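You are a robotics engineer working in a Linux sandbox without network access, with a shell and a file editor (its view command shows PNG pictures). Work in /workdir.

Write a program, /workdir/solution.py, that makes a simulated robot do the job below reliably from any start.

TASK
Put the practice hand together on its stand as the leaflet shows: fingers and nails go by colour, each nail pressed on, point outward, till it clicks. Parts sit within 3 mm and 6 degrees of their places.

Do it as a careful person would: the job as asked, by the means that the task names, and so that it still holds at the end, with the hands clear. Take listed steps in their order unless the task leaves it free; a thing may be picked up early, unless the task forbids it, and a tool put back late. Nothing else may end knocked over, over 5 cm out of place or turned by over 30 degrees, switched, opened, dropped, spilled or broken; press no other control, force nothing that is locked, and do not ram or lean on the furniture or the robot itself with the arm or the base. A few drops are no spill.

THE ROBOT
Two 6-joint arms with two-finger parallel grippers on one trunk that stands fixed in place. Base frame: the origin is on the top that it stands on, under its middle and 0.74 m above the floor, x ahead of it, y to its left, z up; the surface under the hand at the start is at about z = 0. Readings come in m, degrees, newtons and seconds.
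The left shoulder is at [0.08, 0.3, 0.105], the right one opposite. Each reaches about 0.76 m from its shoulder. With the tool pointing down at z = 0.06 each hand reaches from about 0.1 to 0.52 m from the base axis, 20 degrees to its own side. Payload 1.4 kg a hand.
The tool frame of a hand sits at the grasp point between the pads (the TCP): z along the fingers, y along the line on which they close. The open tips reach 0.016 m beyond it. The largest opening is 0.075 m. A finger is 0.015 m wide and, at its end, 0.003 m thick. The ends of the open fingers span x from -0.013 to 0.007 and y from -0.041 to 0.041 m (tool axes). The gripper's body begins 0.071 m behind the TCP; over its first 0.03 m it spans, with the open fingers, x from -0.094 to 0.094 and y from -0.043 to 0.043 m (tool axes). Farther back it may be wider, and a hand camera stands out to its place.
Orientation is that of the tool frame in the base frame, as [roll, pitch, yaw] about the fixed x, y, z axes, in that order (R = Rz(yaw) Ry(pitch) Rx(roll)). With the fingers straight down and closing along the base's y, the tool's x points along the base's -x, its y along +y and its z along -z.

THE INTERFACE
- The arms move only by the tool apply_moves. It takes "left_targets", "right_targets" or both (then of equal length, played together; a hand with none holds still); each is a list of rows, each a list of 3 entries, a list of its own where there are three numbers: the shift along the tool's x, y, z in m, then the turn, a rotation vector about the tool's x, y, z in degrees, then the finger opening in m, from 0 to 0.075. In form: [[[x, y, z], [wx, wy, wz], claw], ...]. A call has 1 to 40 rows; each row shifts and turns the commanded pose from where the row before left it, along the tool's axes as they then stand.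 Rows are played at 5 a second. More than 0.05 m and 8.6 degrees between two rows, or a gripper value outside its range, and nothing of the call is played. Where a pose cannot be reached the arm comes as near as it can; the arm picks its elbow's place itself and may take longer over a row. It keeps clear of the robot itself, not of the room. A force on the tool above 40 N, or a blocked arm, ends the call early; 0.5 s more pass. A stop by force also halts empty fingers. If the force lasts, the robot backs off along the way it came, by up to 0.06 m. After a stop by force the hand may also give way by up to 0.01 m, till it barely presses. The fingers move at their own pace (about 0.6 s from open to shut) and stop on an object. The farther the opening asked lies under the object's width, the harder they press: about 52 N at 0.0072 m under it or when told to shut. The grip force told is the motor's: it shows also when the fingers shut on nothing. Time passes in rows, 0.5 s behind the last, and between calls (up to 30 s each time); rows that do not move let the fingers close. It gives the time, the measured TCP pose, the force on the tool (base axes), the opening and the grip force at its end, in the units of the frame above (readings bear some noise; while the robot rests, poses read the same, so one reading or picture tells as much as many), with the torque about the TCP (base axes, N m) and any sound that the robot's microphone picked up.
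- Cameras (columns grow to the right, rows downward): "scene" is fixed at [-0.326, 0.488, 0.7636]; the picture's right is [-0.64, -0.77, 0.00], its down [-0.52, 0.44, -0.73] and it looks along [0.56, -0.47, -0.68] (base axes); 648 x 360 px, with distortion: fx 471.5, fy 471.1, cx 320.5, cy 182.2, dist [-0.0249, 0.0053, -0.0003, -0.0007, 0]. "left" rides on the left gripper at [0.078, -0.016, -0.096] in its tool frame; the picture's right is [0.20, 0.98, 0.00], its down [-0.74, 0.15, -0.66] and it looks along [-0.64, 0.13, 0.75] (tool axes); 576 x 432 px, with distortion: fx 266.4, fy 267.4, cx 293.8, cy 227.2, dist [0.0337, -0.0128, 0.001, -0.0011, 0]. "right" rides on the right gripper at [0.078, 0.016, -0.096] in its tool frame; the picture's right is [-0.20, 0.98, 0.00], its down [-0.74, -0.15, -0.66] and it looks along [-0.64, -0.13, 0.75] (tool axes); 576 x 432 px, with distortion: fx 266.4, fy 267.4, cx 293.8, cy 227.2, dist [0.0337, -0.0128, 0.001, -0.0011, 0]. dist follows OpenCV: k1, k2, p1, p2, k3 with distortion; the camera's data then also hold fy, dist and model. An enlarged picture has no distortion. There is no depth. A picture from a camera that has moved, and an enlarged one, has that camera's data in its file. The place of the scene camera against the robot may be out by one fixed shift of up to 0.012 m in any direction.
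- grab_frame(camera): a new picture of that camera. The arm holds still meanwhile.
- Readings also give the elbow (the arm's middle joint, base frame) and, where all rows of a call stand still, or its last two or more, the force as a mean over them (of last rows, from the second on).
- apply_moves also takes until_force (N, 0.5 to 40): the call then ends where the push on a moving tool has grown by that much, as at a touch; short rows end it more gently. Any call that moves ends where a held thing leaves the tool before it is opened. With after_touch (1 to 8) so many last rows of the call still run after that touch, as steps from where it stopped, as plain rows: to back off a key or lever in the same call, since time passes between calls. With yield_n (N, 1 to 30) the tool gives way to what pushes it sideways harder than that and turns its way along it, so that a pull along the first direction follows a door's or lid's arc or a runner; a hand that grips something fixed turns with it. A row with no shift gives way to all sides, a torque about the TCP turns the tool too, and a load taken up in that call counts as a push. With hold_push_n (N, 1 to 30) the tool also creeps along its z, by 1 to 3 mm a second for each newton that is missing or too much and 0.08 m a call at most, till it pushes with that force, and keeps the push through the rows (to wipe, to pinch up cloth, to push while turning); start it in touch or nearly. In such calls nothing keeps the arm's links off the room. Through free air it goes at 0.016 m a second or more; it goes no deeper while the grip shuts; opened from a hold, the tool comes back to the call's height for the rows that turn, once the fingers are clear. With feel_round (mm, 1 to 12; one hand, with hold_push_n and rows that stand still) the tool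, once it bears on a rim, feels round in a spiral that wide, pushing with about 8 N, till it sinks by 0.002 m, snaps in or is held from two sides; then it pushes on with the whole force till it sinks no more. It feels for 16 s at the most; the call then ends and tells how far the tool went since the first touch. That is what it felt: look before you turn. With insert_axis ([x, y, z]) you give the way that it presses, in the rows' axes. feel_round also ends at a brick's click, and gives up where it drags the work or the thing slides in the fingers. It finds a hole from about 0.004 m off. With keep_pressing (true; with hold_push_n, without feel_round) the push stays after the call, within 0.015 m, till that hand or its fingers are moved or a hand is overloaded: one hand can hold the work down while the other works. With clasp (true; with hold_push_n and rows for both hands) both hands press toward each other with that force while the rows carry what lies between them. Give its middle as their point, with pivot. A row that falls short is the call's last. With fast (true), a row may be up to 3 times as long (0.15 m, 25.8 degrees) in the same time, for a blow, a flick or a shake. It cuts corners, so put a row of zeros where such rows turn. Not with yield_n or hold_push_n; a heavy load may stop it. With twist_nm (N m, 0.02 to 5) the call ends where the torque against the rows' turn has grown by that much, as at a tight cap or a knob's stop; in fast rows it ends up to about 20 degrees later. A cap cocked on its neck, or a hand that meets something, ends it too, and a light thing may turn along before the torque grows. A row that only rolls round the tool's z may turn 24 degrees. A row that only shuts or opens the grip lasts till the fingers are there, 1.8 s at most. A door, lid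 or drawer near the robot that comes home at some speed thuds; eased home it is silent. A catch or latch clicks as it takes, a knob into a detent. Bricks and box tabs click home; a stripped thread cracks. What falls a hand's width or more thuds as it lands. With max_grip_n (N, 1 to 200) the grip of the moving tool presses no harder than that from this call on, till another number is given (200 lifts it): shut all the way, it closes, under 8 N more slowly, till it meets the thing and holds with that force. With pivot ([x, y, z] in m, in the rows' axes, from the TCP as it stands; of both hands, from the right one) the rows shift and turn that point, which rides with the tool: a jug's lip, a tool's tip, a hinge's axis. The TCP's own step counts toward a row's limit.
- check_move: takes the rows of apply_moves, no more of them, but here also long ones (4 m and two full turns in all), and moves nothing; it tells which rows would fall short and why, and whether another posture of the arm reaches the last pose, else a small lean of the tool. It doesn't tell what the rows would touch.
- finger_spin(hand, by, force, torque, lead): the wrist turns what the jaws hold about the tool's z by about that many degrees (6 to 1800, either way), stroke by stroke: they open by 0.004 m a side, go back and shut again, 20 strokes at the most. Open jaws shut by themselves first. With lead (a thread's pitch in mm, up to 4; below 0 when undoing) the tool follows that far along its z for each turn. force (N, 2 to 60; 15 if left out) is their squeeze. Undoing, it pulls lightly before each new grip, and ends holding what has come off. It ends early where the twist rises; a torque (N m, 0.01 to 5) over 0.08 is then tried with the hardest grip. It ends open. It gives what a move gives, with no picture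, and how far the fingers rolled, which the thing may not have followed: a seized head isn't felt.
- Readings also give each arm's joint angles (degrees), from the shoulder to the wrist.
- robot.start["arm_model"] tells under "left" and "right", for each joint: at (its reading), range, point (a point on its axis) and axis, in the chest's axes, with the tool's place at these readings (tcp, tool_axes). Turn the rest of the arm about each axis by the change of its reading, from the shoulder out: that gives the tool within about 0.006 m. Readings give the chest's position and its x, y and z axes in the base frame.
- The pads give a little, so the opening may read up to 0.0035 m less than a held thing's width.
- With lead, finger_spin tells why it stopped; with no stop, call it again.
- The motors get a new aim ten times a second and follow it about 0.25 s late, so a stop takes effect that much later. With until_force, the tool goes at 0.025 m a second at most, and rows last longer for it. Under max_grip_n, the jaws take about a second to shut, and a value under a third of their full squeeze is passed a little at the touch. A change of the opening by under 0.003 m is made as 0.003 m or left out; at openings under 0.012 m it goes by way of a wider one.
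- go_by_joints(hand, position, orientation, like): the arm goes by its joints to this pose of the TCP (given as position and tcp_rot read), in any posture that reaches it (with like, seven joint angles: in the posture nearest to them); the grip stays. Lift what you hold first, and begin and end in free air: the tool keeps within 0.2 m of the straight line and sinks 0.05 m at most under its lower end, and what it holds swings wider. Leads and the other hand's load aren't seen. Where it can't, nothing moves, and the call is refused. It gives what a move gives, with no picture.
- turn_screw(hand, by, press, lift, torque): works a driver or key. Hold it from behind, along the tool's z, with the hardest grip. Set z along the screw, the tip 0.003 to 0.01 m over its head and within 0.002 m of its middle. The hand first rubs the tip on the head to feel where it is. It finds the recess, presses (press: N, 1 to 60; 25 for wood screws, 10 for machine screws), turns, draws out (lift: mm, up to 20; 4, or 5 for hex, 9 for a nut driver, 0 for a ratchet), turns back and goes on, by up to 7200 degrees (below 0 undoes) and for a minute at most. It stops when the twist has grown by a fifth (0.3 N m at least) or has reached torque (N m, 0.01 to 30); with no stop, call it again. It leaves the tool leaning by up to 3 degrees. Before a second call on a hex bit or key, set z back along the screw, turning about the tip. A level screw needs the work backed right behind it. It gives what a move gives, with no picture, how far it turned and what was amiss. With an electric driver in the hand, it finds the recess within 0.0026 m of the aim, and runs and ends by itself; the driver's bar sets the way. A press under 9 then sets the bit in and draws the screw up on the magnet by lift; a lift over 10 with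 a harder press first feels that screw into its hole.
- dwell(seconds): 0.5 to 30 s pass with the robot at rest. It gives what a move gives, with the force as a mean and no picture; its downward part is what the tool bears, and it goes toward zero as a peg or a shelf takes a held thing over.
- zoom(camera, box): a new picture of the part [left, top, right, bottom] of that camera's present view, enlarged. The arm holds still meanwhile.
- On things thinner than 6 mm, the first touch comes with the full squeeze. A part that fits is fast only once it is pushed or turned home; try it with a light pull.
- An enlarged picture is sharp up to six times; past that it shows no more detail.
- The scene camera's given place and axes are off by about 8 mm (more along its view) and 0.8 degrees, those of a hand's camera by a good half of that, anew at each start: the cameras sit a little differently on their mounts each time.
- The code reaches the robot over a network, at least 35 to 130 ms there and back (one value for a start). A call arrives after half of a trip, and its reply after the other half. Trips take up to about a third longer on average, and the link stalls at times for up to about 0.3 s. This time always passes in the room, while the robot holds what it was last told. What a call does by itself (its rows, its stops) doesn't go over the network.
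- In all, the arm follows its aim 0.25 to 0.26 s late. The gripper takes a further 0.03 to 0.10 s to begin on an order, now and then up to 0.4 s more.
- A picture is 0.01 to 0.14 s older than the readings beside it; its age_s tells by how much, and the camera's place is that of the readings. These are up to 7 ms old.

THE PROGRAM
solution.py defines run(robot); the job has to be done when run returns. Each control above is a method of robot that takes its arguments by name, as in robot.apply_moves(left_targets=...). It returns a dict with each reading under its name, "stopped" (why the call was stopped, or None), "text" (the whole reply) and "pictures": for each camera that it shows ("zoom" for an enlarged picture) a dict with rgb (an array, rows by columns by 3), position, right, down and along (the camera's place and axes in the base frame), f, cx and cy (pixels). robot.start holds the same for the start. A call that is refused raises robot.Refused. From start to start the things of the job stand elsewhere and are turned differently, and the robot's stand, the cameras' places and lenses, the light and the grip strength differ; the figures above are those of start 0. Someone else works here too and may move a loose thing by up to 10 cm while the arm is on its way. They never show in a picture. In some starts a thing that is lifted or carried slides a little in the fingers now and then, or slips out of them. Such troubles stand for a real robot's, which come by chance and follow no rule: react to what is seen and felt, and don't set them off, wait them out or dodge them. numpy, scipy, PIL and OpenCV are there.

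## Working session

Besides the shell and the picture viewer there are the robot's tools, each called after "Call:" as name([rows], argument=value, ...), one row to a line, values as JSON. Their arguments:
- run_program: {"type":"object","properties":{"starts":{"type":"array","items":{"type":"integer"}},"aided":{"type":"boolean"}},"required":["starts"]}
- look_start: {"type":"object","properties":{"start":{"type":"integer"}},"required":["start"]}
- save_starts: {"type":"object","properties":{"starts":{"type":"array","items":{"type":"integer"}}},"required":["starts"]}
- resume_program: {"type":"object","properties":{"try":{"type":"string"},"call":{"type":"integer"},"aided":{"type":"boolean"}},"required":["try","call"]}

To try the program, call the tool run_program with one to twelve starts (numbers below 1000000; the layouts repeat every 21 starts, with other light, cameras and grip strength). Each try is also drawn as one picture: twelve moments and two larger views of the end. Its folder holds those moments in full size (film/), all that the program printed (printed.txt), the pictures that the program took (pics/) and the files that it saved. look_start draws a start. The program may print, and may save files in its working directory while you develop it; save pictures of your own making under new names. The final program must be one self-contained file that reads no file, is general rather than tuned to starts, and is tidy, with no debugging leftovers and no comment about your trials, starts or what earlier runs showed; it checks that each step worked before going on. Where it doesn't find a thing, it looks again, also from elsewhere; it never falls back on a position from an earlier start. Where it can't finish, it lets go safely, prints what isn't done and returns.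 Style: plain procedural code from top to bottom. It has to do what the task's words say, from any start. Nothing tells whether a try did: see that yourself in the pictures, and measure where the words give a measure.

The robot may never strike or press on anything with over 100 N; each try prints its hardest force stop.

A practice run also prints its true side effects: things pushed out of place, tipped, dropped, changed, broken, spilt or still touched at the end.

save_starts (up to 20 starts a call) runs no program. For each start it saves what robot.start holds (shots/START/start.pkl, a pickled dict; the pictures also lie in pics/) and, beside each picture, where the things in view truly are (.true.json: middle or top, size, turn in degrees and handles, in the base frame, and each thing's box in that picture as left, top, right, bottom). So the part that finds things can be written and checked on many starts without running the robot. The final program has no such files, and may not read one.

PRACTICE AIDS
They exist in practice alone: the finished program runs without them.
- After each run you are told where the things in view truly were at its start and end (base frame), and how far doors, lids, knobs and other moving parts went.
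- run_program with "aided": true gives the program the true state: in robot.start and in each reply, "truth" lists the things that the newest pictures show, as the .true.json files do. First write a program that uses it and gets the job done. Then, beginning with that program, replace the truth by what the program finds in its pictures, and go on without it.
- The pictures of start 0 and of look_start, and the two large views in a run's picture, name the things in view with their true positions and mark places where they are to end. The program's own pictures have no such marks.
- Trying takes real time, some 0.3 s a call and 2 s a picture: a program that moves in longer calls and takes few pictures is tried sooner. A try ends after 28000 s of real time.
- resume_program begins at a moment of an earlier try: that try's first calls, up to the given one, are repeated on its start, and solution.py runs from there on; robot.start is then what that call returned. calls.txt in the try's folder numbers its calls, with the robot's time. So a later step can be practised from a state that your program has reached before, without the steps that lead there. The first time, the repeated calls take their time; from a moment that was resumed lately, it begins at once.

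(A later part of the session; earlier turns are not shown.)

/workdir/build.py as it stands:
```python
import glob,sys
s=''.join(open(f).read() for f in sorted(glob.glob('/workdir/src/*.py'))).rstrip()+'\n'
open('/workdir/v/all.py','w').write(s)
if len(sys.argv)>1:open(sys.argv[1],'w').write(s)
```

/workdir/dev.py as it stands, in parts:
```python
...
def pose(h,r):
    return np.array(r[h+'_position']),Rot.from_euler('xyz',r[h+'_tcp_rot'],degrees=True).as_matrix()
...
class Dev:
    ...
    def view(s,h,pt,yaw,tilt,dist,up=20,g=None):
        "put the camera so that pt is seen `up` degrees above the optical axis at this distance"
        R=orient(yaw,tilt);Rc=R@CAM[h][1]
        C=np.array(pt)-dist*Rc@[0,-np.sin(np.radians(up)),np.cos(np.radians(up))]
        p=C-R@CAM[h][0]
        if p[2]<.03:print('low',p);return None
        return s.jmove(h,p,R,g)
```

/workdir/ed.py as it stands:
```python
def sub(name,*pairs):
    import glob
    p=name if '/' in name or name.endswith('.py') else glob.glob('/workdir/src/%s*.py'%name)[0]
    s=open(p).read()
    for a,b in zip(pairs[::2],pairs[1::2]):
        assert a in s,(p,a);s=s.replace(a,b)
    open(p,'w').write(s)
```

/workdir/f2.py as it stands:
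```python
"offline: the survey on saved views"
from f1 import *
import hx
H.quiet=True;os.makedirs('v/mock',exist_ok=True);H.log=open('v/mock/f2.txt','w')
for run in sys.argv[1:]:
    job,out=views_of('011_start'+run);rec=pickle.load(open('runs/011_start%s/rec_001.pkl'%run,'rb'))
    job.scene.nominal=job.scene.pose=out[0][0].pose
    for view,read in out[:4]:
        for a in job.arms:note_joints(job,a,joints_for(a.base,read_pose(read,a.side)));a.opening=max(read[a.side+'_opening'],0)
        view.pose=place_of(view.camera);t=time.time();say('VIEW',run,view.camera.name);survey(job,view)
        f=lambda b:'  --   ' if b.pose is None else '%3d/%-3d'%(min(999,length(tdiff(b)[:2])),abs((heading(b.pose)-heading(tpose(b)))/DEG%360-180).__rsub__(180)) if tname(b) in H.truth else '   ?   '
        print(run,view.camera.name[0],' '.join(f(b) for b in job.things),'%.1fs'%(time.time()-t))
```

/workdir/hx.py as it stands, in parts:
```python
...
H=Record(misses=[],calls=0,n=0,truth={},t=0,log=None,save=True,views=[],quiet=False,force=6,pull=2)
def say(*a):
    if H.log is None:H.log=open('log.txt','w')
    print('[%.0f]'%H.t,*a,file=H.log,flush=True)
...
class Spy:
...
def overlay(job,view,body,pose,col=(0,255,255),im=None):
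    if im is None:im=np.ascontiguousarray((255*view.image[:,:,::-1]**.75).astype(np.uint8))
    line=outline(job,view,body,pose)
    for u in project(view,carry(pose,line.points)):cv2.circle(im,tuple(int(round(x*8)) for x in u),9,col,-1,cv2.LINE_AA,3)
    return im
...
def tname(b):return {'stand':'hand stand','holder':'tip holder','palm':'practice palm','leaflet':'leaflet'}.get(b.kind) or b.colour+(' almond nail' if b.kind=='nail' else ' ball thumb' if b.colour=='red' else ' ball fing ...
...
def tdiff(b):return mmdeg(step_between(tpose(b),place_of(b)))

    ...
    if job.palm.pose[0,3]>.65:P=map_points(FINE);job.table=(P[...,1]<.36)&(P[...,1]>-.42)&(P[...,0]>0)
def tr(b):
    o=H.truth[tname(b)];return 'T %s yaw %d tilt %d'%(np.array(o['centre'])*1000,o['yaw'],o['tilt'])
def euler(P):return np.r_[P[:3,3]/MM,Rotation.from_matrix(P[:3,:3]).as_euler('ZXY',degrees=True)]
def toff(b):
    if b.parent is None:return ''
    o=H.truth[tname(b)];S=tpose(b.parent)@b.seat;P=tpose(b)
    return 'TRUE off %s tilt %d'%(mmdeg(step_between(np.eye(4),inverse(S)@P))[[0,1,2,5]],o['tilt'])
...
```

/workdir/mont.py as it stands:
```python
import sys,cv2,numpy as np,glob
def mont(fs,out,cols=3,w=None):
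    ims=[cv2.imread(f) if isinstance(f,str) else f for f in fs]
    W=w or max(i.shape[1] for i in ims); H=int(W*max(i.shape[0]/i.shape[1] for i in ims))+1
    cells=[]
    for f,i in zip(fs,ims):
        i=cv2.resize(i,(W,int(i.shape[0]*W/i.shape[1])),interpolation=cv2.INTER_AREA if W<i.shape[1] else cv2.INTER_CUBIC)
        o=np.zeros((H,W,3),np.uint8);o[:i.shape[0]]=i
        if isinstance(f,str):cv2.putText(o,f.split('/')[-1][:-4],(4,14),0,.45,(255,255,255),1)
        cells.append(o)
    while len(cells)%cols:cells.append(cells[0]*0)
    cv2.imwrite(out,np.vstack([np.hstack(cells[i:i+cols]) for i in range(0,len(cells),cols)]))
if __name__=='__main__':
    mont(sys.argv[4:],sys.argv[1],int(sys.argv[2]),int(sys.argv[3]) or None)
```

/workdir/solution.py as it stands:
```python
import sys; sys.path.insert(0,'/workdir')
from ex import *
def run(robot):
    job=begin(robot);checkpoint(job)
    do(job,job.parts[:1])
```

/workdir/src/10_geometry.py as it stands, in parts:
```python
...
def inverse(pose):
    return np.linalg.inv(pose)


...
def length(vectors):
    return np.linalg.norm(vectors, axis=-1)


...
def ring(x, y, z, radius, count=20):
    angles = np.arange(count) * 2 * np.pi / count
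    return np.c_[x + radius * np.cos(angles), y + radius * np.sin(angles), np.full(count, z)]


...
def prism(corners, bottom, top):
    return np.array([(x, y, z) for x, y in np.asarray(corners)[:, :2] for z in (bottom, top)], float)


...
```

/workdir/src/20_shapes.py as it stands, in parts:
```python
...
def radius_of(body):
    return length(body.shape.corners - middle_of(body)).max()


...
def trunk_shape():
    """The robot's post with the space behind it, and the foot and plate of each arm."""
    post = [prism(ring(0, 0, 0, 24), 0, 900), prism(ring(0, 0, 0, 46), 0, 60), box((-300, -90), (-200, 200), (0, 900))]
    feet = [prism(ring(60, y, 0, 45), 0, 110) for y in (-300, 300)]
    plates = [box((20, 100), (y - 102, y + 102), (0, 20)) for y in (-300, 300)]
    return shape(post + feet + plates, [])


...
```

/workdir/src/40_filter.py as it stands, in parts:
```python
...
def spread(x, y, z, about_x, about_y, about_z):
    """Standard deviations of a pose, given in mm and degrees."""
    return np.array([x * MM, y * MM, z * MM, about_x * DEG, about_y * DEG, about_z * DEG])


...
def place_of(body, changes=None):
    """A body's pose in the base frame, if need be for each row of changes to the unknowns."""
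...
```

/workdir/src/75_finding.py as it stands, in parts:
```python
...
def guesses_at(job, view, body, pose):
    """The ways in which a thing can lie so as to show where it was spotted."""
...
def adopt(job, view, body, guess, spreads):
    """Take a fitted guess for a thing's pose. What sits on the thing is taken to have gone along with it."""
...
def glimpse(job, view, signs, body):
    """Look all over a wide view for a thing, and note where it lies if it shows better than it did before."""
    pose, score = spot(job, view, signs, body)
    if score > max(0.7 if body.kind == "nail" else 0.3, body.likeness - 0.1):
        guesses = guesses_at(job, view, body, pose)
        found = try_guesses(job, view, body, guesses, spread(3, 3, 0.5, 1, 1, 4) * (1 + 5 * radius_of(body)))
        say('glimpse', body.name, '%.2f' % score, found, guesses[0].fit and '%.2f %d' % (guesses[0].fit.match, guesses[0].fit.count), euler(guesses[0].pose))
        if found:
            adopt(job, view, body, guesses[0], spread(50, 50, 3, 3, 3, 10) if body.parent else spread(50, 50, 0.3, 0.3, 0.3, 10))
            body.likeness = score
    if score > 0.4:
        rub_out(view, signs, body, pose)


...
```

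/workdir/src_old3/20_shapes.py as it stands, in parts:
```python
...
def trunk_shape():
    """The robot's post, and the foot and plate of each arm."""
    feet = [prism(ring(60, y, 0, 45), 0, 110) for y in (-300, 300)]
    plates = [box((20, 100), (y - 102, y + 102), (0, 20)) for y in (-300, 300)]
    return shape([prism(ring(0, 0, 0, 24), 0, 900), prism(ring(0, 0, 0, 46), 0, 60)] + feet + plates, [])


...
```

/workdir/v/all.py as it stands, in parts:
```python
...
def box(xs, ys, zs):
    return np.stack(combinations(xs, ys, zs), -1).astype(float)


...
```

```bash
cd /workdir && grep -A12 "VIEW \(2\|9\|108\|20\) scene" v/mock/f2.txt | cut -c5-95 | sed 's/  */ /g' | head -48
```

```text
VIEW 2 scene
glimpse leaflet 0.97 False None [ 450.5983 -347.0717 0. -177.1407 0. 0. 
glimpse stand 1.00 True 0.90 145 [491.4018 -14.2829 -0.4419 -2.1002 0.0268 0.2672]
glimpse tip holder 0.71 False None [256.6898 -69.7864 0. 177.6591 0. 0. ]
glimpse palm 0.94 True 1.00 112 [ 748.4576 -117.911 0.0189 49.9243 -0.0712 0.203
glimpse red finger 1.00 True 1.00 41 [168.0746 63.9303 0.0468 -98.501 0.2304 0.1216
glimpse yellow finger 1.00 True 1.00 99 [335.347 84.776 -0.1611 108.081 0.4401 0.7
glimpse green finger 0.77 True 0.82 85 [142.7984 127.0456 -0.0973 3.777 0.8155 0.25
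glimpse red nail 0.93 False None [294.3289 5.8363 5.9 -87.9901 -24. 0. ]
glimpse yellow nail 0.95 True 0.82 47 [131.1763 133.0999 5.8576 97.8029 -24.4266 -0.394
glimpse green nail 0.90 False None [365.7493 -76.2388 5.9 -0.1175 -24. -0. ]
glimpse blue nail 0.97 False None [295.7107 -77.2779 5.9 12.804 -24. 0. ]
glimpse purple nail 0.98 False None [239.4771 -8.3464 5.9 -76.0308 -24. 0. ]

VIEW 9 scene
glimpse leaflet 0.38 False None [ 678.0146 24.0522 0. -131.3153 0. 0. 
glimpse stand 0.79 False None [ 411.0716 222.2566 0. -140.6652 0. 0. ]
glimpse tip holder 0.67 False None [ 231.1614 16.2391 0. -135.1904 0. 0.
glimpse palm 0.75 False 0.15 17 [ 281.489 -438.374 -0.1163 164.8503 -0.2814 -0.057
glimpse red finger 0.99 False None [ 88.7183 -82.2652 0. -156.771 0. 0.
glimpse yellow finger 1.00 False None [217.421 120.3755 0. 47.237 0. 0. 
glimpse green finger 1.00 False None [-35.5855 107.6587 0. -41.115 0. 0. 
glimpse blue finger 0.97 False None [243.5007 162.8165 0. 43.9001 0. 0. ]
glimpse purple finger 0.45 False None [ 587.9929 -3.4804 0. -144.0324 0. 
glimpse red nail 0.76 False None [377.0848 28.2336 5.9 -18.5594 -24. -0. ]
glimpse green nail 0.90 False None [240.0007 81.1364 5.9 158.8913 -24. 0. ]
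glimpse blue nail 0.89 False None [340.0832 -24.6645 5.9 35.5782 -24. 0. ]

VIEW 20 scene
glimpse leaflet 0.93 True 0.88 127 [620.65 -39.9976 1.0464 -93.3609 -0.6783 -2.6515]
glimpse stand 1.00 True 0.98 227 [316.3751 13.11 -0.3439 90.7221 0.3563 -0.4368]
glimpse tip holder 0.94 True 0.77 100 [ 348.431 -256.6471 0.0672 -89.1983 -0.5424 
glimpse palm 0.57 False 0.33 37 [ 776.8077 -611.3131 -0.2176 40.2247 -0.0339 0.193
glimpse red finger 0.97 True 1.00 91 [ 431.3047 -238.923 -0.1453 6.8964 0.3285 -
glimpse yellow finger 1.00 True 1.00 89 [ 135.6043 -119.3077 0.0859 166.9444 0.5983 
glimpse green finger 0.99 True 1.00 61 [ 173.0554 -432.2688 -0.0045 -58.6771 -0.0082 
glimpse blue finger 1.00 True 0.99 102 [121.6185 5.9501 0.0024 178.0555 0.1581 -0.10
glimpse purple finger 0.98 True 0.98 95 [ 248.9728 -248.3756 0.0589 110.8319 -0.0526 
glimpse red nail 0.85 True 0.97 70 [ 276.7827 -163.7883 5.819 92.0308 -0.2211 -0.
glimpse yellow nail 0.85 True 1.00 72 [ 207.2135 -328.1427 6.0803 139.895 -24.3222 
glimpse green nail 0.89 False 0.47 34 [ 335.6114 -128.5264 4.8609 -133.9323 -0.0902 

VIEW 108 scene
glimpse leaflet 1.00 True 0.99 141 [605.659 12.406 -0.5711 -88.1193 0.5971 0.6141]
glimpse stand 1.00 True 1.00 185 [339.3264 -86.5276 -0.7984 91.1927 1.1266 -0.884 ]
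glimpse tip holder 0.94 False None [ 353.3038 -353.4961 0. -91.6519 0. 0.
glimpse palm 0.99 True 1.00 112 [139.0756 131.6489 0.0898 -5.9284 -0.2859 -0.2557]
glimpse red finger 0.68 False None [ 362.2574 -521.9873 0. 105.2022 0. 0.
```

```bash
cd /workdir && python3 - <<'E'
from ed import sub
sub('20','''"""The robot's post with the space behind it, and the foot and plate of each arm."""''','''"""The robot's post, and the foot and plate of each arm."""''',
', prism(ring(0, 0, 0, 46), 0, 60), box((-300, -90), (-200, 200), (0, 900))]',', prism(ring(0, 0, 0, 46), 0, 60)]')
sub('75','''        guesses = guesses_at(job, view, body, pose)
        found = try_guesses(job, view, body, guesses, spread(3, 3, 0.5, 1, 1, 4) * (1 + 5 * radius_of(body)))
''','''        guesses = [guess for guess in guesses_at(job, view, body, pose) if guess.pose[Z, Z] > 0.9]
        found = try_guesses(job, view, body, guesses, spread(3, 3, 0.5, 1, 1, 4) * (1 + 5 * radius_of(body)))
''','''        if found:
            adopt(job, view, body, guesses[0], spread(50''','''        if found or body.kind == "nail" and guesses[0].fit:
            adopt(job, view, body, guesses[0], spread(50''')
# harness: unaided logging
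sub('hx.py',"def tr(b):\n","def tr(b):\n    if tname(b) not in H.truth:return ''\n","    if b.parent is None:return ''\n","    if b.parent is None or tname(b) not in H.truth or tname(b.parent) not in H.truth:return ''\n")
E
python3 f2.py 2 9 108 | awk '$2=="s"'
cat > sol_dev.py <<'E'
import sys; sys.path.insert(0,'/workdir')
import hx,traceback
def run(robot):
    try:hx.run(hx.Spy(robot))
    except Exception:hx.say('EXC',traceback.format_exc()[-1200:])
    hx.say('END calls',hx.H.calls,'cpu',hx.time.process_time())
E
cat >> hx.py <<'E'
_survey=survey
def survey(job,view):
    q=H.quiet;H.quiet=True;_survey(job,view);H.quiet=q;H.n+=1
    im=np.ascontiguousarray((255*view.image[:,:,::-1]**.75).astype(np.uint8))
    for b in job.things:
        if b.pose is not None:overlay(job,view,b,inverse(view.pose)@place_of(b),(0,255,255) if b.likeness else (0,0,255),im)
    cv2.imwrite('f%03d.jpg'%H.n,im)
    say('survey',H.n,view.camera.name,' '.join('--' if b.pose is None else '%d'%length(tdiff(b)[:2]) if tname(b) in H.truth else '?' for b in job.things))
_tg=try_guesses
def try_guesses(job,view,body,guesses,spreads):
    q=H.quiet;H.quiet=True;r=_tg(job,view,body,guesses,spreads);H.quiet=q
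    if not q and H.save:
        H.n+=1;cv2.imwrite('f%03d.jpg'%H.n,overlay(job,view,body,inverse(view.pose)@guesses[0].pose));say('guessed',H.n,guesses[0].fit and 'm%.2f n%d'%(guesses[0].fit.match,guesses[0].fit.count))
    return r
E
cp sol_dev.py solution.py; python3 build.py; python3 -c "import hx"
```

```text
2 s   8/1     6/1     1/178  11/1     1/0     2/0     2/1     --      --      2/2     2/166   3/2    10/5     3/74  4.6s
9 s  10/1    15/0     9/178   --     10/1    13/0    13/0    13/0     --      --      --     13/18   12/26   11/0   2.9s
108 s  14/0    12/0    15/178  12/0     --     13/0     --      --      --     11/172  13/0    12/0     --      --    2.8s
```

Call:
run_program(starts=[19,25], aided=true)

```text
start 19: the program ran to its end; ended at 1087 s after 972 calls; force stops 0; side effects: none; picture: runs/041_start19/film.png
truly, at the start (base frame, m): hand stand middle [0.288, 0.171, 0.015], turned 88.0 degrees; practice palm middle [0.299, 0.395, 0.011], turned 114.0 degrees; red ball thumb middle [0.144, -0.15, 0.008], turned -74.0 degrees; yellow ball finger middle [0.303, -0.005, 0.008], turned -71.0 degrees; green ball finger middle [0.264, -0.318, 0.008], turned 0.0 degrees; blue ball finger middle [0.172, -0.007, 0.008], turned 72.0 degrees; purple ball finger middle [0.237, -0.184, 0.008], turned 124.0 degrees; red almond nail middle [0.266, -0.104, 0.006], turned 94.0 degrees; yellow almond nail middle [0.358, -0.319, 0.006], turned 8.0 degrees; green almond nail middle [0.343, -0.063, 0.02], turned 90.0 degrees; blue almond nail middle [0.418, -0.084, 0.006], turned -7.0 degrees; purple almond nail middle [0.245, -0.238, 0.006], turned 53.0 degrees; tip holder middle [0.347, -0.155, 0.01], turned 90.0 degrees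; leaflet middle [0.598, 0.039, 0.133], turned -77.0 degrees; tall glass middle [0.69, -0.449, 0.075], turned -90.0 degrees
truly, at the end (base frame, m): hand stand middle [0.288, 0.171, 0.015], turned 88.0 degrees; practice palm middle [0.331, 0.17, 0.023], turned 87.0 degrees; red ball thumb middle [0.307, 0.11, 0.02], turned 149.0 degrees; yellow ball finger middle [0.238, 0.137, 0.02], turned 109.0 degrees; green ball finger middle [0.226, 0.17, 0.02], turned 92.0 degrees; blue ball finger middle [0.235, 0.202, 0.02], turned 75.0 degrees; purple ball finger middle [0.259, 0.228, 0.02], turned 57.0 degrees; red almond nail middle [0.295, 0.089, 0.023], turned 148.0 degrees; yellow almond nail middle [0.206, 0.126, 0.023], turned 107.0 degrees; green almond nail middle [0.187, 0.169, 0.022], turned 91.0 degrees; blue almond nail middle [0.201, 0.212, 0.023], turned 74.0 degrees; purple almond nail middle [0.236, 0.243, 0.021], turned 57.0 degrees
Setback: the green finger slipped out of the jaws.
The hand is together.

start 25: the program ran to its end; ended at 7620 s after 5349 calls; force stops 1, the hardest at 40 N; side effects: none; picture: runs/041_start25/film.png
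truly, at the start (base frame, m): hand stand middle [0.511, 0.015, 0.015], turned 4.0 degrees; practice palm middle [0.752, 0.102, 0.011], turned -128.0 degrees; red ball thumb middle [0.159, -0.105, 0.008], turned 89.0 degrees; yellow ball finger middle [0.281, 0.048, 0.008], turned -6.0 degrees; green ball finger middle [0.081, 0.156, 0.008], turned 78.0 degrees; blue ball finger middle [0.346, 0.066, 0.008], turned 9.0 degrees; purple ball finger middle [0.198, 0.046, 0.008], turned -91.0 degrees; red almond nail middle [0.275, -0.052, 0.012], turned -36.0 degrees; yellow almond nail middle [0.09, 0.078, 0.006], turned 5.0 degrees; green almond nail middle [0.326, -0.104, 0.006], turned 92.0 degrees; blue almond nail middle [0.229, -0.143, 0.006], turned 173.0 degrees; purple almond nail middle [0.136, 0.026, 0.006], turned 14.0 degrees; leaflet middle [0.552, -0.259, 0.133], turned -176.0 degrees; tip holder middle [0.245, -0.047, 0.01], turned 0.0 degrees; art brush middle [-0.035, -0.405, 0.125], turned -85.0 degrees; art brush middle [-0.045, -0.412, 0.126], turned -82.0 degrees
truly, at the end (base frame, m): hand stand middle [0.391, 0.018, 0.015], turned -47.0 degrees; practice palm middle [0.361, -0.012, 0.023], turned -46.0 degrees; red ball thumb middle [0.333, 0.046, 0.02], turned 16.0 degrees; yellow ball finger middle [0.412, -0.056, 0.02], turned -53.0 degrees; green ball finger middle [0.432, 0.064, 0.02], turned -41.0 degrees; blue ball finger middle [0.45, 0.035, 0.02], turned -59.0 degrees; purple ball finger middle [0.453, -0.001, 0.02], turned -79.0 degrees; yellow almond nail middle [0.439, -0.035, 0.022], turned -52.0 degrees; green almond nail middle [0.458, 0.093, 0.023], turned -41.0 degrees; blue almond nail middle [0.48, 0.053, 0.022],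 turned -59.0 degrees; purple almond nail middle [0.48, 0.004, 0.023], turned -80.0 degrees; leaflet middle [0.553, -0.278, 0.133], turned -175.0 degrees; tip holder middle [0.167, 0.003, 0.01], turned 36.0 degrees
ck: the green finger is nowhere to be seen.
Setback: the green finger is nowhere to be seen.
Setback: the green finger is nowhere to be seen.
Setback: the green finger is nowhere to be seen.
Setback: the green finger is nowhere to be seen.
Setback: the green finger is nowhere to be seen.
Setback: something is in the way of the right hand.
Setback: something is in the way of the right hand.
Setback: the red nail slipped out of the jaws.
Setback: the left arm was held up.
Setback: the red nail has shifted in the jaws.
Setback: the red nail has shifted in the jaws.
Setback: the red nail has shifted in the jaws.
Setback: the right arm cannot reach.
Setback: the jaws missed the red nail.
Setback: the red nail did not go in.
Setback: the red nail did not go in.
Setback: the red nail did not go in.
Setback: the red nail did not go in.
Setback: the red nail has shifted in the jaws.
Setback: the red nail has shifted in the jaws.
Setback: the red nail has shifted in the jaws.
Setback: the red nail has shifted in the jaws.
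Setback: the red nail has shifted in the jaws.
Setback: the red nail has shifted in the jaws.
Setback: the red nail has shifted in the jaws.
Setback: the left arm was held up.
Setback: the yellow nail is not where it was.
Setback: the yellow finger is not where it was.
Setback: the yellow finger is nowhere to be seen.
Setback: the yellow finger is nowhere to be seen.
Setback: the yellow finger is nowhere to be seen.
Setback: the yellow finger is nowhere to be seen.
Setback: the yellow finger is nowhere to be seen.
Setback: neither arm can reach.
Setback: neither arm can reach.
Setback: neither arm can reach.
Setback: neither arm can reach.
Setback: neither arm can reach.
Setback: neither arm can reach.
Setback: neither arm can reach.
Setback: neither arm can reach.
Setback: neither arm can reach.
Setback: neither arm can reach.
Setback: neither arm can reach.
Setback: the purple nail is not where it was.
Setback: the purple nail is not where it was.
Setback: the purple nail is not where it was.
Setback: the purple nail is not where it was.
Setback: the jaws missed the purple nail.
Setback: the purple nail is not where it was.
Setback: something is in the way of the right hand.
Setback: the jaws stand on the purple nail.
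Setback: the yellow finger is not where it was.
Setback: the jaws stand on the yellow finger.
Setback: the jaws stand on the yellow finger.
Setback: the jaws stand on the yellow finger.
Setback: the jaws stand on the yellow finger.
```

```bash
cd /workdir; cat > sl.sh <<'E'
#!/bin/bash
# very short logs: sl.sh run lines width starts...
r=$1;n=$2;w=$3;shift 3
for s in "$@"; do echo == $s; grep -av "] fit\|] snap\|CHECK\|] guessed\| force \|renewed\|peek\|] guesses\|] before\|] glimpse\|] shut" runs/${r}_start$s/log.txt | sed 's/seated False clicked False //; s/advance \([a-z ]*\) \[.*\] T/adv \1 T/; s/review \([a-z ]*\) \[[^]]*\]/rev/; s/np.float[0-9]*(\([^)]*\))/\1/g; s/  */ /g; s/\([0-9]\.[0-9]\)[0-9]*/\1/g; s/\[ /[/g; s/ \]/]/g' | cut -c1-$w | sed -n "${n}p"; done
E
./sl.sh 041 1,22 130 19; grep -a "DONE\|END" runs/041_start19/log.txt | tail -13 | sed 's/  */ /g; s/\([0-9]\.[0-9]\)[0-9]*/\1/g'; grep -a "DONE\|FAILED\|SETBACK\|STOPPED" runs/041_start25/log.txt | head -24 | sed 's/  */ /g; s/\([0-9]\.[0-9]\)[0-9]*/\1/g' | cut -c1-110
```

```text
== 19
[21] survey 7 scene 22 23 22 25 23 22 22 23 22 -- 22 20 23 22
[30] survey 8 right 4 1 4 2 4 2 5 2 4 3 6 3 5 4
[42] survey 9 left 3 1 2 3 1 1 3 0 1 1 3 2 3 3
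[47] survey 11 left 0 1 1 0 1 1 1 2 1 1 5 17 3 3
[54] survey 13 left 0 1 1 0 1 1 0 2 1 1 5 17 3 3
[65] survey 15 left 0 0 0 0 0 0 0 1 0 2 4 17 3 2
[73] survey 17 left 0 0 0 0 0 0 0 0 0 3 4 17 4 2
[84] survey 19 right 1 0 0 1 0 0 0 0 0 3 4 11 4 1
[90] survey 21 right 1 0 0 1 0 0 0 0 0 4 4 13 6 0
[97] survey 23 right 1 0 1 1 1 0 0 0 0 4 4 13 6 0
[108] survey 25 right 2 0 1 1 1 0 0 0 0 2 4 22 6 1
[115] survey 27 right 2 0 1 1 1 0 1 1 1 4 4 22 5 1
[126] examine stand True [0.5, 0.5, 0.5, 0.5] [285.1 172.8 -0.2 86.7 0.7 -0.4] T [288. 171. 15.] yaw 88 tilt 0
[131] examine palm True [0.6, 0.6, 0.6] [292.7 401.1 0.1 113.5 0.4 -0.1] T [299. 395. 11.] yaw 114 tilt 0
[131] adv palm T [299. 395. 11.] yaw 114 tilt 0
[131] pick left [0. -46.1 18. -90. 0. 180.] cost 0.1
[144] deliver [1.8 -46.1 18.2 -90. -1.8 -178.8] seat 0.1 rest 1.2 [293. 395.]
[167] set in 0 0 [-1.6 -2.4 3.9 -0.8 0.1 0.1] TRUE off [-0.7 -0.2 3. -1.] tilt 2
[170] rev TRUE off [-0.7 -0.2 0. -1.] tilt 0
[170] advance palm [-0.3 -0.6 0. 0. 0. -0.8] seated True clicked False T [331. 170. 23.] yaw 87 tilt 0
[170] DONE palm TRUE off [-0.7 -0.2 0. -1.] tilt 0
[178] examine red finger True [0.7, 0.6, 0.6, 0.4] [119.8 -156.6 2. -74.4 -0. -0.] T [144. -150. 8.] yaw -74 tilt 0
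[1072] DONE purple nail TRUE off [ 0.1 0.1 -0.2 0. ] tilt 0
[1081] DONE palm TRUE off [-0.7 -0.2 0. -1. ] tilt 0
[1081] DONE red finger TRUE off [ 0.6 1.4 -0.5 -0.2] tilt 0
[1081] DONE yellow finger TRUE off [-0. 0.2 -0.5 -0.2] tilt 0
[1081] DONE green finger TRUE off [-0. 0.9 -0.5 0.5] tilt 0
[1081] DONE blue finger TRUE off [-0.9 0.5 -0.5 0.8] tilt 0
[1081] DONE purple finger TRUE off [-0.6 -0.1 -0.5 2. ] tilt 0
[1081] DONE red nail TRUE off [-0.5 -0.2 1.8 -1. ] tilt 0
[1081] DONE yellow nail TRUE off [ 0. -0.7 1.8 -2. ] tilt 3
[1081] DONE green nail TRUE off [ 0.4 -0.2 0.8 -1. ] tilt 0
[1081] DONE blue nail TRUE off [ 0.9 -0.2 1.8 -1. ] tilt 2
[1081] DONE purple nail TRUE off [ 0.1 0.1 -0.2 0. ] tilt 0
[1087] END calls 972 cpu 101.3
[216] SETBACK the jaws stand on the palm
[229] SETBACK the jaws stand on the palm
[345] DONE palm TRUE off [-0.3 -0.3 0. -0. ] tilt 0
[398] DONE red finger TRUE off [-0.6 0.4 -0.5 -0.2] tilt 0
[436] DONE yellow finger TRUE off [-0.1 -0.1 -0.5 -0.2] tilt 0
[490] SETBACK something is in the way of the left hand
[527] SETBACK something is in the way of the left hand
[599] DONE green finger TRUE off [-2. 0.9 -0.5 -0.5] tilt 0
[646] DONE blue finger TRUE off [-0.5 0.2 -0.5 -1.2] tilt 0
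[695] DONE purple finger TRUE off [-0.9 -1.1 -0.5 -1. ] tilt 0
[735] SETBACK the jaws missed the red nail
[770] SETBACK the red nail is not where it was
[790] SETBACK something is in the way of the right hand
[952] SETBACK the red nail is not where it was
[1091] SETBACK the red nail is not where it was
[1141] SETBACK neither arm can reach
[1141] SETBACK neither arm can reach
[1141] SETBACK neither arm can reach
[1141] SETBACK neither arm can reach
[1141] SETBACK neither arm can reach
[1141] SETBACK neither arm can reach
[1141] SETBACK neither arm can reach
[1141] SETBACK neither arm can reach
[1141] SETBACK neither arm can reach
```

```bash
cd /workdir && ls -l --time-style=full-iso runs/041_start19/f001.jpg runs/041_start19/log.txt runs/041_start25/f001.jpg runs/041_start25/log.txt | awk '{print $7,$9}' | cut -c1-8,19-; grep -a "pressed" runs/041_start19/log.txt | sed 's/  */ /g; s/\([0-9]\.[0-9]\)[0-9]*/\1/g' | cut -c1-150; ./sl.sh 041 1,400 140 25 | awk -F'[][]' '$2>=695 && $2<1145' | uniq | grep -v "survey" | head -50
```

```text
02:27:12 runs/041_start19/f001.jpg
02:48:44 runs/041_start19/log.txt
02:27:12 runs/041_start25/f001.jpg
04:48:06 runs/041_start25/log.txt
[576] pressed 0 0 True [-1.2 -0.4 -6.4] [ 0.6 0.7 2.1 -0.1 -0.3 -0.5] TRUE off [0.3 0.3 1.8 0. ] tilt 0
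[643] pressed 0 0 False [-1.2 -4.7 -2.6] [-3.9 2.8 7. 0.9 1. -0.1] TRUE off [-5. 1.8 8.8 -2. ] tilt 2
[665] pressed 0 0 False [-1.3 -4.4 -3. ] [-4.3 4.9 5.5 1. 1.1 0.1] TRUE off [-3.7 3.8 6.8 -3. ] tilt 3
[676] pressed 0.7 0 False [ 1.3 -3.8 -2.6] [-2.3 -1.1 5.2 0.3 0.7 -0.4] TRUE off [-0.3 -0.3 6.8 -4. ] tilt 3
[693] pressed -0.7 0 False [-1.7 -4.2 -5.8] [-2.2 2.4 4.1 0.3 0.6 -0.2] TRUE off [ 0.3 -0.3 5.8 -5. ] tilt 3
[709] pressed 0 0.8 False [-0.6 -4.2 -8.5] [-1. 2.2 0.7 -0.1 0.8 0. ] TRUE off [-0.3 -0.3 2.8 -3. ] tilt 3
[726] pressed 0 -0.8 False [-1.4 -3.8 -6.8] [-0.6 0. 2.7 -0. 0.5 0.1] TRUE off [ 0.6 -0.7 -2.2 -3. ] tilt 3
[820] pressed 0 0 False [-0.8 -6.4 -3. ] [-6.8 2. 7.7 -1.3 1.9 0.1] TRUE off [-7.3 2.9 9.8 -0. ] tilt 2
[842] pressed 0 0 True [ 0.1 -3. -8.7] [-0.3 -0.4 -0.3 0.1 0.5 -0.1] TRUE off [-0.3 -0.2 1.8 -1. ] tilt 1
[898] pressed 0 0 True [ 1. -1.7 -6.2] [-0.6 0.3 1.7 0.4 -0. -0.3] TRUE off [ 0.5 -1.2 1.8 -1. ] tilt 3
[956] pressed 0 0 False [ 0.8 1.2 -4.6] [ 0.3 0.7 3.4 -0.6 -0.2 -0.2] TRUE off [-0.8 -0.5 3.8 1. ] tilt 5
[695] rev TRUE off [-0.9 -1.1 -0.5 -1.] tilt 0
[695] advance purple finger [0.1 -0.4 0. -0.1 0.4 -0.3] seated True clicked False T [563. 50. 20.] yaw -28 tilt 0
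[695] DONE purple finger TRUE off [-0.9 -1.1 -0.5 -1.] tilt 0
[702] examine red nail True [0.8, 0.8, 0.7, 0.7] [276.3 -53.2 11.1 -36.3 -0.1 -2.] T [275. -52. 12.] yaw -36 tilt 0
[709] examine red nail True [1.5, 1.5, 1.3, 1.2] [276.4 -53.6 11.1 -36.2 0.4 0.8] T [275. -52. 12.] yaw -36 tilt 0
[709] adv red nail T [275. -52. 12.] yaw -36 tilt 0
[709] pick right [0. 0.1 15.1 90. 0. -171.] cost 0.8
[735] SETBACK the jaws missed the red nail
[740] examine red nail True [0.7, 0.6, 0.6, 0.3] [279.1 -56.3 13.2 -41.6 -6. 5.2] T [282. -56. 12.] yaw 148 tilt 170
[748] examine red nail False [0.9, 0.8, 0.8, 0.6] [285.1 -58.1 9.9 -34.5 2. 2.8] T [282. -56. 12.] yaw 148 tilt 170
[755] examine red nail True [1.3, 1.0, 1.0, 0.7] [282.9 -58.5 8.1 -33.5 2.4 -3.4] T [282. -56. 12.] yaw 148 tilt 170
[755] adv red nail T [282. -56. 12.] yaw 148 tilt 170
[755] pinch right merit 0.2 opening 33 [3. -7. 12. 71.7 15.5 -174.7] [[-0. -8.1 2.9]]
[770] SETBACK the red nail is not where it was
[774] examine red nail True [0.8, 0.4, 0.3, 0.3] [283.8 -58.5 9.2 -35.1 -2.5 1.9] T [282. -56. 12.] yaw 148 tilt 170
[780] examine red nail True [1.3, 0.4, 0.4, 0.4] [283.8 -58.6 8. -30.4 -1.6 -8.9] T [282. -56. 12.] yaw 148 tilt 170
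[780] adv red nail T [282. -56. 12.] yaw 148 tilt 170
[780] pick right [2.2 0.1 15.8 90. 8. -171.] cost 1.3
[790] SETBACK something is in the way of the right hand
[791] adv red nail T [282. -57. 12.] yaw 148 tilt 170
[791] pick left [2.3 -2.1 16.1 -90. -8. 171.] cost 1.3
[811] deliver [2. -1.2 16.3 -89.9 -9.6 169.6] seat 0.9 rest 2.4 [375. -95.]
[840] pressed 0 0 False [0. 1.1 -9.] [-1.3 -0.3 0.5 0.6 0.9 0.3] TRUE off [-1. 2.5 6.8 -4.7] tilt 177
[843] rev TRUE off [-0.1 2.9 6.8 -15.7] tilt 170
[843] advance red nail [-0. 0.2 1.2 1.3 -0.9 -1.] seated True clicked False T [428. -2. 28.] yaw -113 tilt 170
[873] rev TRUE off [-0. 3.8 6.8 15.7] tilt 170
[873] advance red nail [-0. 0.4 3.2 -0.6 1.1 1.6] seated True clicked False T [427. -2. 28.] yaw -113 tilt 170
[886] rev TRUE off [-0. 3.8 6.8 -15.7] tilt 170
[886] advance red nail [-0.1 -0.1 3.8 -2.6 1.6 2.] seated True clicked False T [427. -2. 28.] yaw -111 tilt 170
[898] rev TRUE off [-2.7 3.6 6.8 15.7] tilt 170
[898] advance red nail [-0.7 0.1 3.2 -1.5 1.4 -2.4] seated True clicked False T [426. -5. 28.] yaw -114 tilt 170
[922] rev TRUE off [-4.7 6. 6.8 15.7] tilt 170
[922] advance red nail [-1. 0.7 -0.2 0.2 1.5 -5.4] seated True clicked False T [423. -6. 28.] yaw -114 tilt 170
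[939] examine red nail True [0.3, 0.3, 0.2, 0.2] [425.5 -8.5 18.8 -120.9 3.3 51.1] T [422. -13. 20.] yaw -115 tilt 100
[946] examine red nail True [1.0, 0.9, 0.9, 0.8] [424.3 -13.2 18.6 68.5 2.5 165.] T [422. -13. 20.] yaw -115 tilt 100
[946] adv red nail T [422. -13. 20.] yaw -115 tilt 100
[952] SETBACK the red nail is not where it was
[955] examine red nail True [0.8, 0.7, 0.7, 0.7] [423.6 -13.5 18.9 67.2 0.5 162.6] T [422. -13. 20.] yaw -115 tilt 100
[960] examine red nail False [0.9, 0.9, 0.8, 0.8] [426.8 -8.4 18.5 67.4 1.2 161.1] T [422. -13. 20.] yaw -115 tilt 100
[968] examine red nail False [1.1, 1.1, 1.1, 1.0] [427.2 -10.9 18. 65.1 3.8 160.7] T [422. -13. 20.] yaw -115 tilt 100
[1008] examine red nail True [0.5, 0.4, 0.4, 0.4] [422. -11.6 20.2 74.7 4.4 172.] T [422. -13. 20.] yaw -115 tilt 100
[1013] examine red nail False [0.7, 0.7, 0.6, 0.5] [428.7 -10.1 11.5 -117.1 -1. -11.3] T [422. -13. 20.] yaw -115 tilt 100
[1022] examine red nail False [0.9, 0.9, 0.7, 0.7] [424.7 -7.5 15.4 63.9 -3.5 -9.3] T [422. -13. 20.] yaw -115 tilt 100
[1038] examine red nail True [0.4, 0.3, 0.3, 0.3] [416.7 -10.2 16.2 -58.1 -26.1 -16.6] T [422. -13. 20.] yaw -115 tilt 100
[1044] examine red nail False [0.5, 0.5, 0.5, 0.5] [423.8 -13.8 21.1 -111.5 -4.6 173.6] T [422. -13. 20.] yaw -115 tilt 100
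[1053] examine red nail False [0.7, 0.7, 0.7, 0.7] [420.8 -12.3 19.5 -111.4 -3.3 172.7] T [422. -13. 20.] yaw -115 tilt 100
[1069] examine red nail True [0.6, 0.6, 0.6, 0.5] [425.5 -8.7 15.6 -117.1 -3. 172.6] T [422. -13. 20.] yaw -115 tilt 100
[1076] examine red nail True [1.0, 1.0, 0.9, 0.9] [422.2 -13. 18.9 62.8 -7.8 162.4] T [422. -13. 20.] yaw -115 tilt 100
[1076] adv red nail T [422. -13. 20.] yaw -115 tilt 100
[1091] SETBACK the red nail is not where it was
```

```bash
cd /workdir && awk -F'[][]' '$2>=702 && $2<756' runs/041_start25/log.txt | grep -a "fit\|guessed\|shut\|TEXT" | sed 's/  */ /g; s/\([0-9]\.[0-9][0-9]\)[0-9]*/\1/g' | cut -c1-110; N=$(awk -F'[][]' '$2>=702 && $2<756' runs/041_start25/log.txt | grep -a "] fit\|guessed" | awk '{printf "runs/041_start25/f%03d.jpg ",$3}'); python3 mont.py v/a.png 4 330 $N
```

```text
[702] guessed 134 m0.94 n60
[709] guessed 135 m0.89 n64
[724] fit 136 right red nail m0.93 n67 s0.7 [-0.9 -0.3 0.1 -0.2 -0.2 -0.1]
[725] fit 137 right red nail m0.92 n66 s1.0 [-0.1 0.4 0.3 0.1 -0.2 0.1]
[735] shut 3.9 T [272. -52. 14.] yaw 141 tilt 108
[740] guessed 138 m0.92 n59
[748] guessed 139 m0.42 n25
[755] guessed 140 m0.58 n38
```

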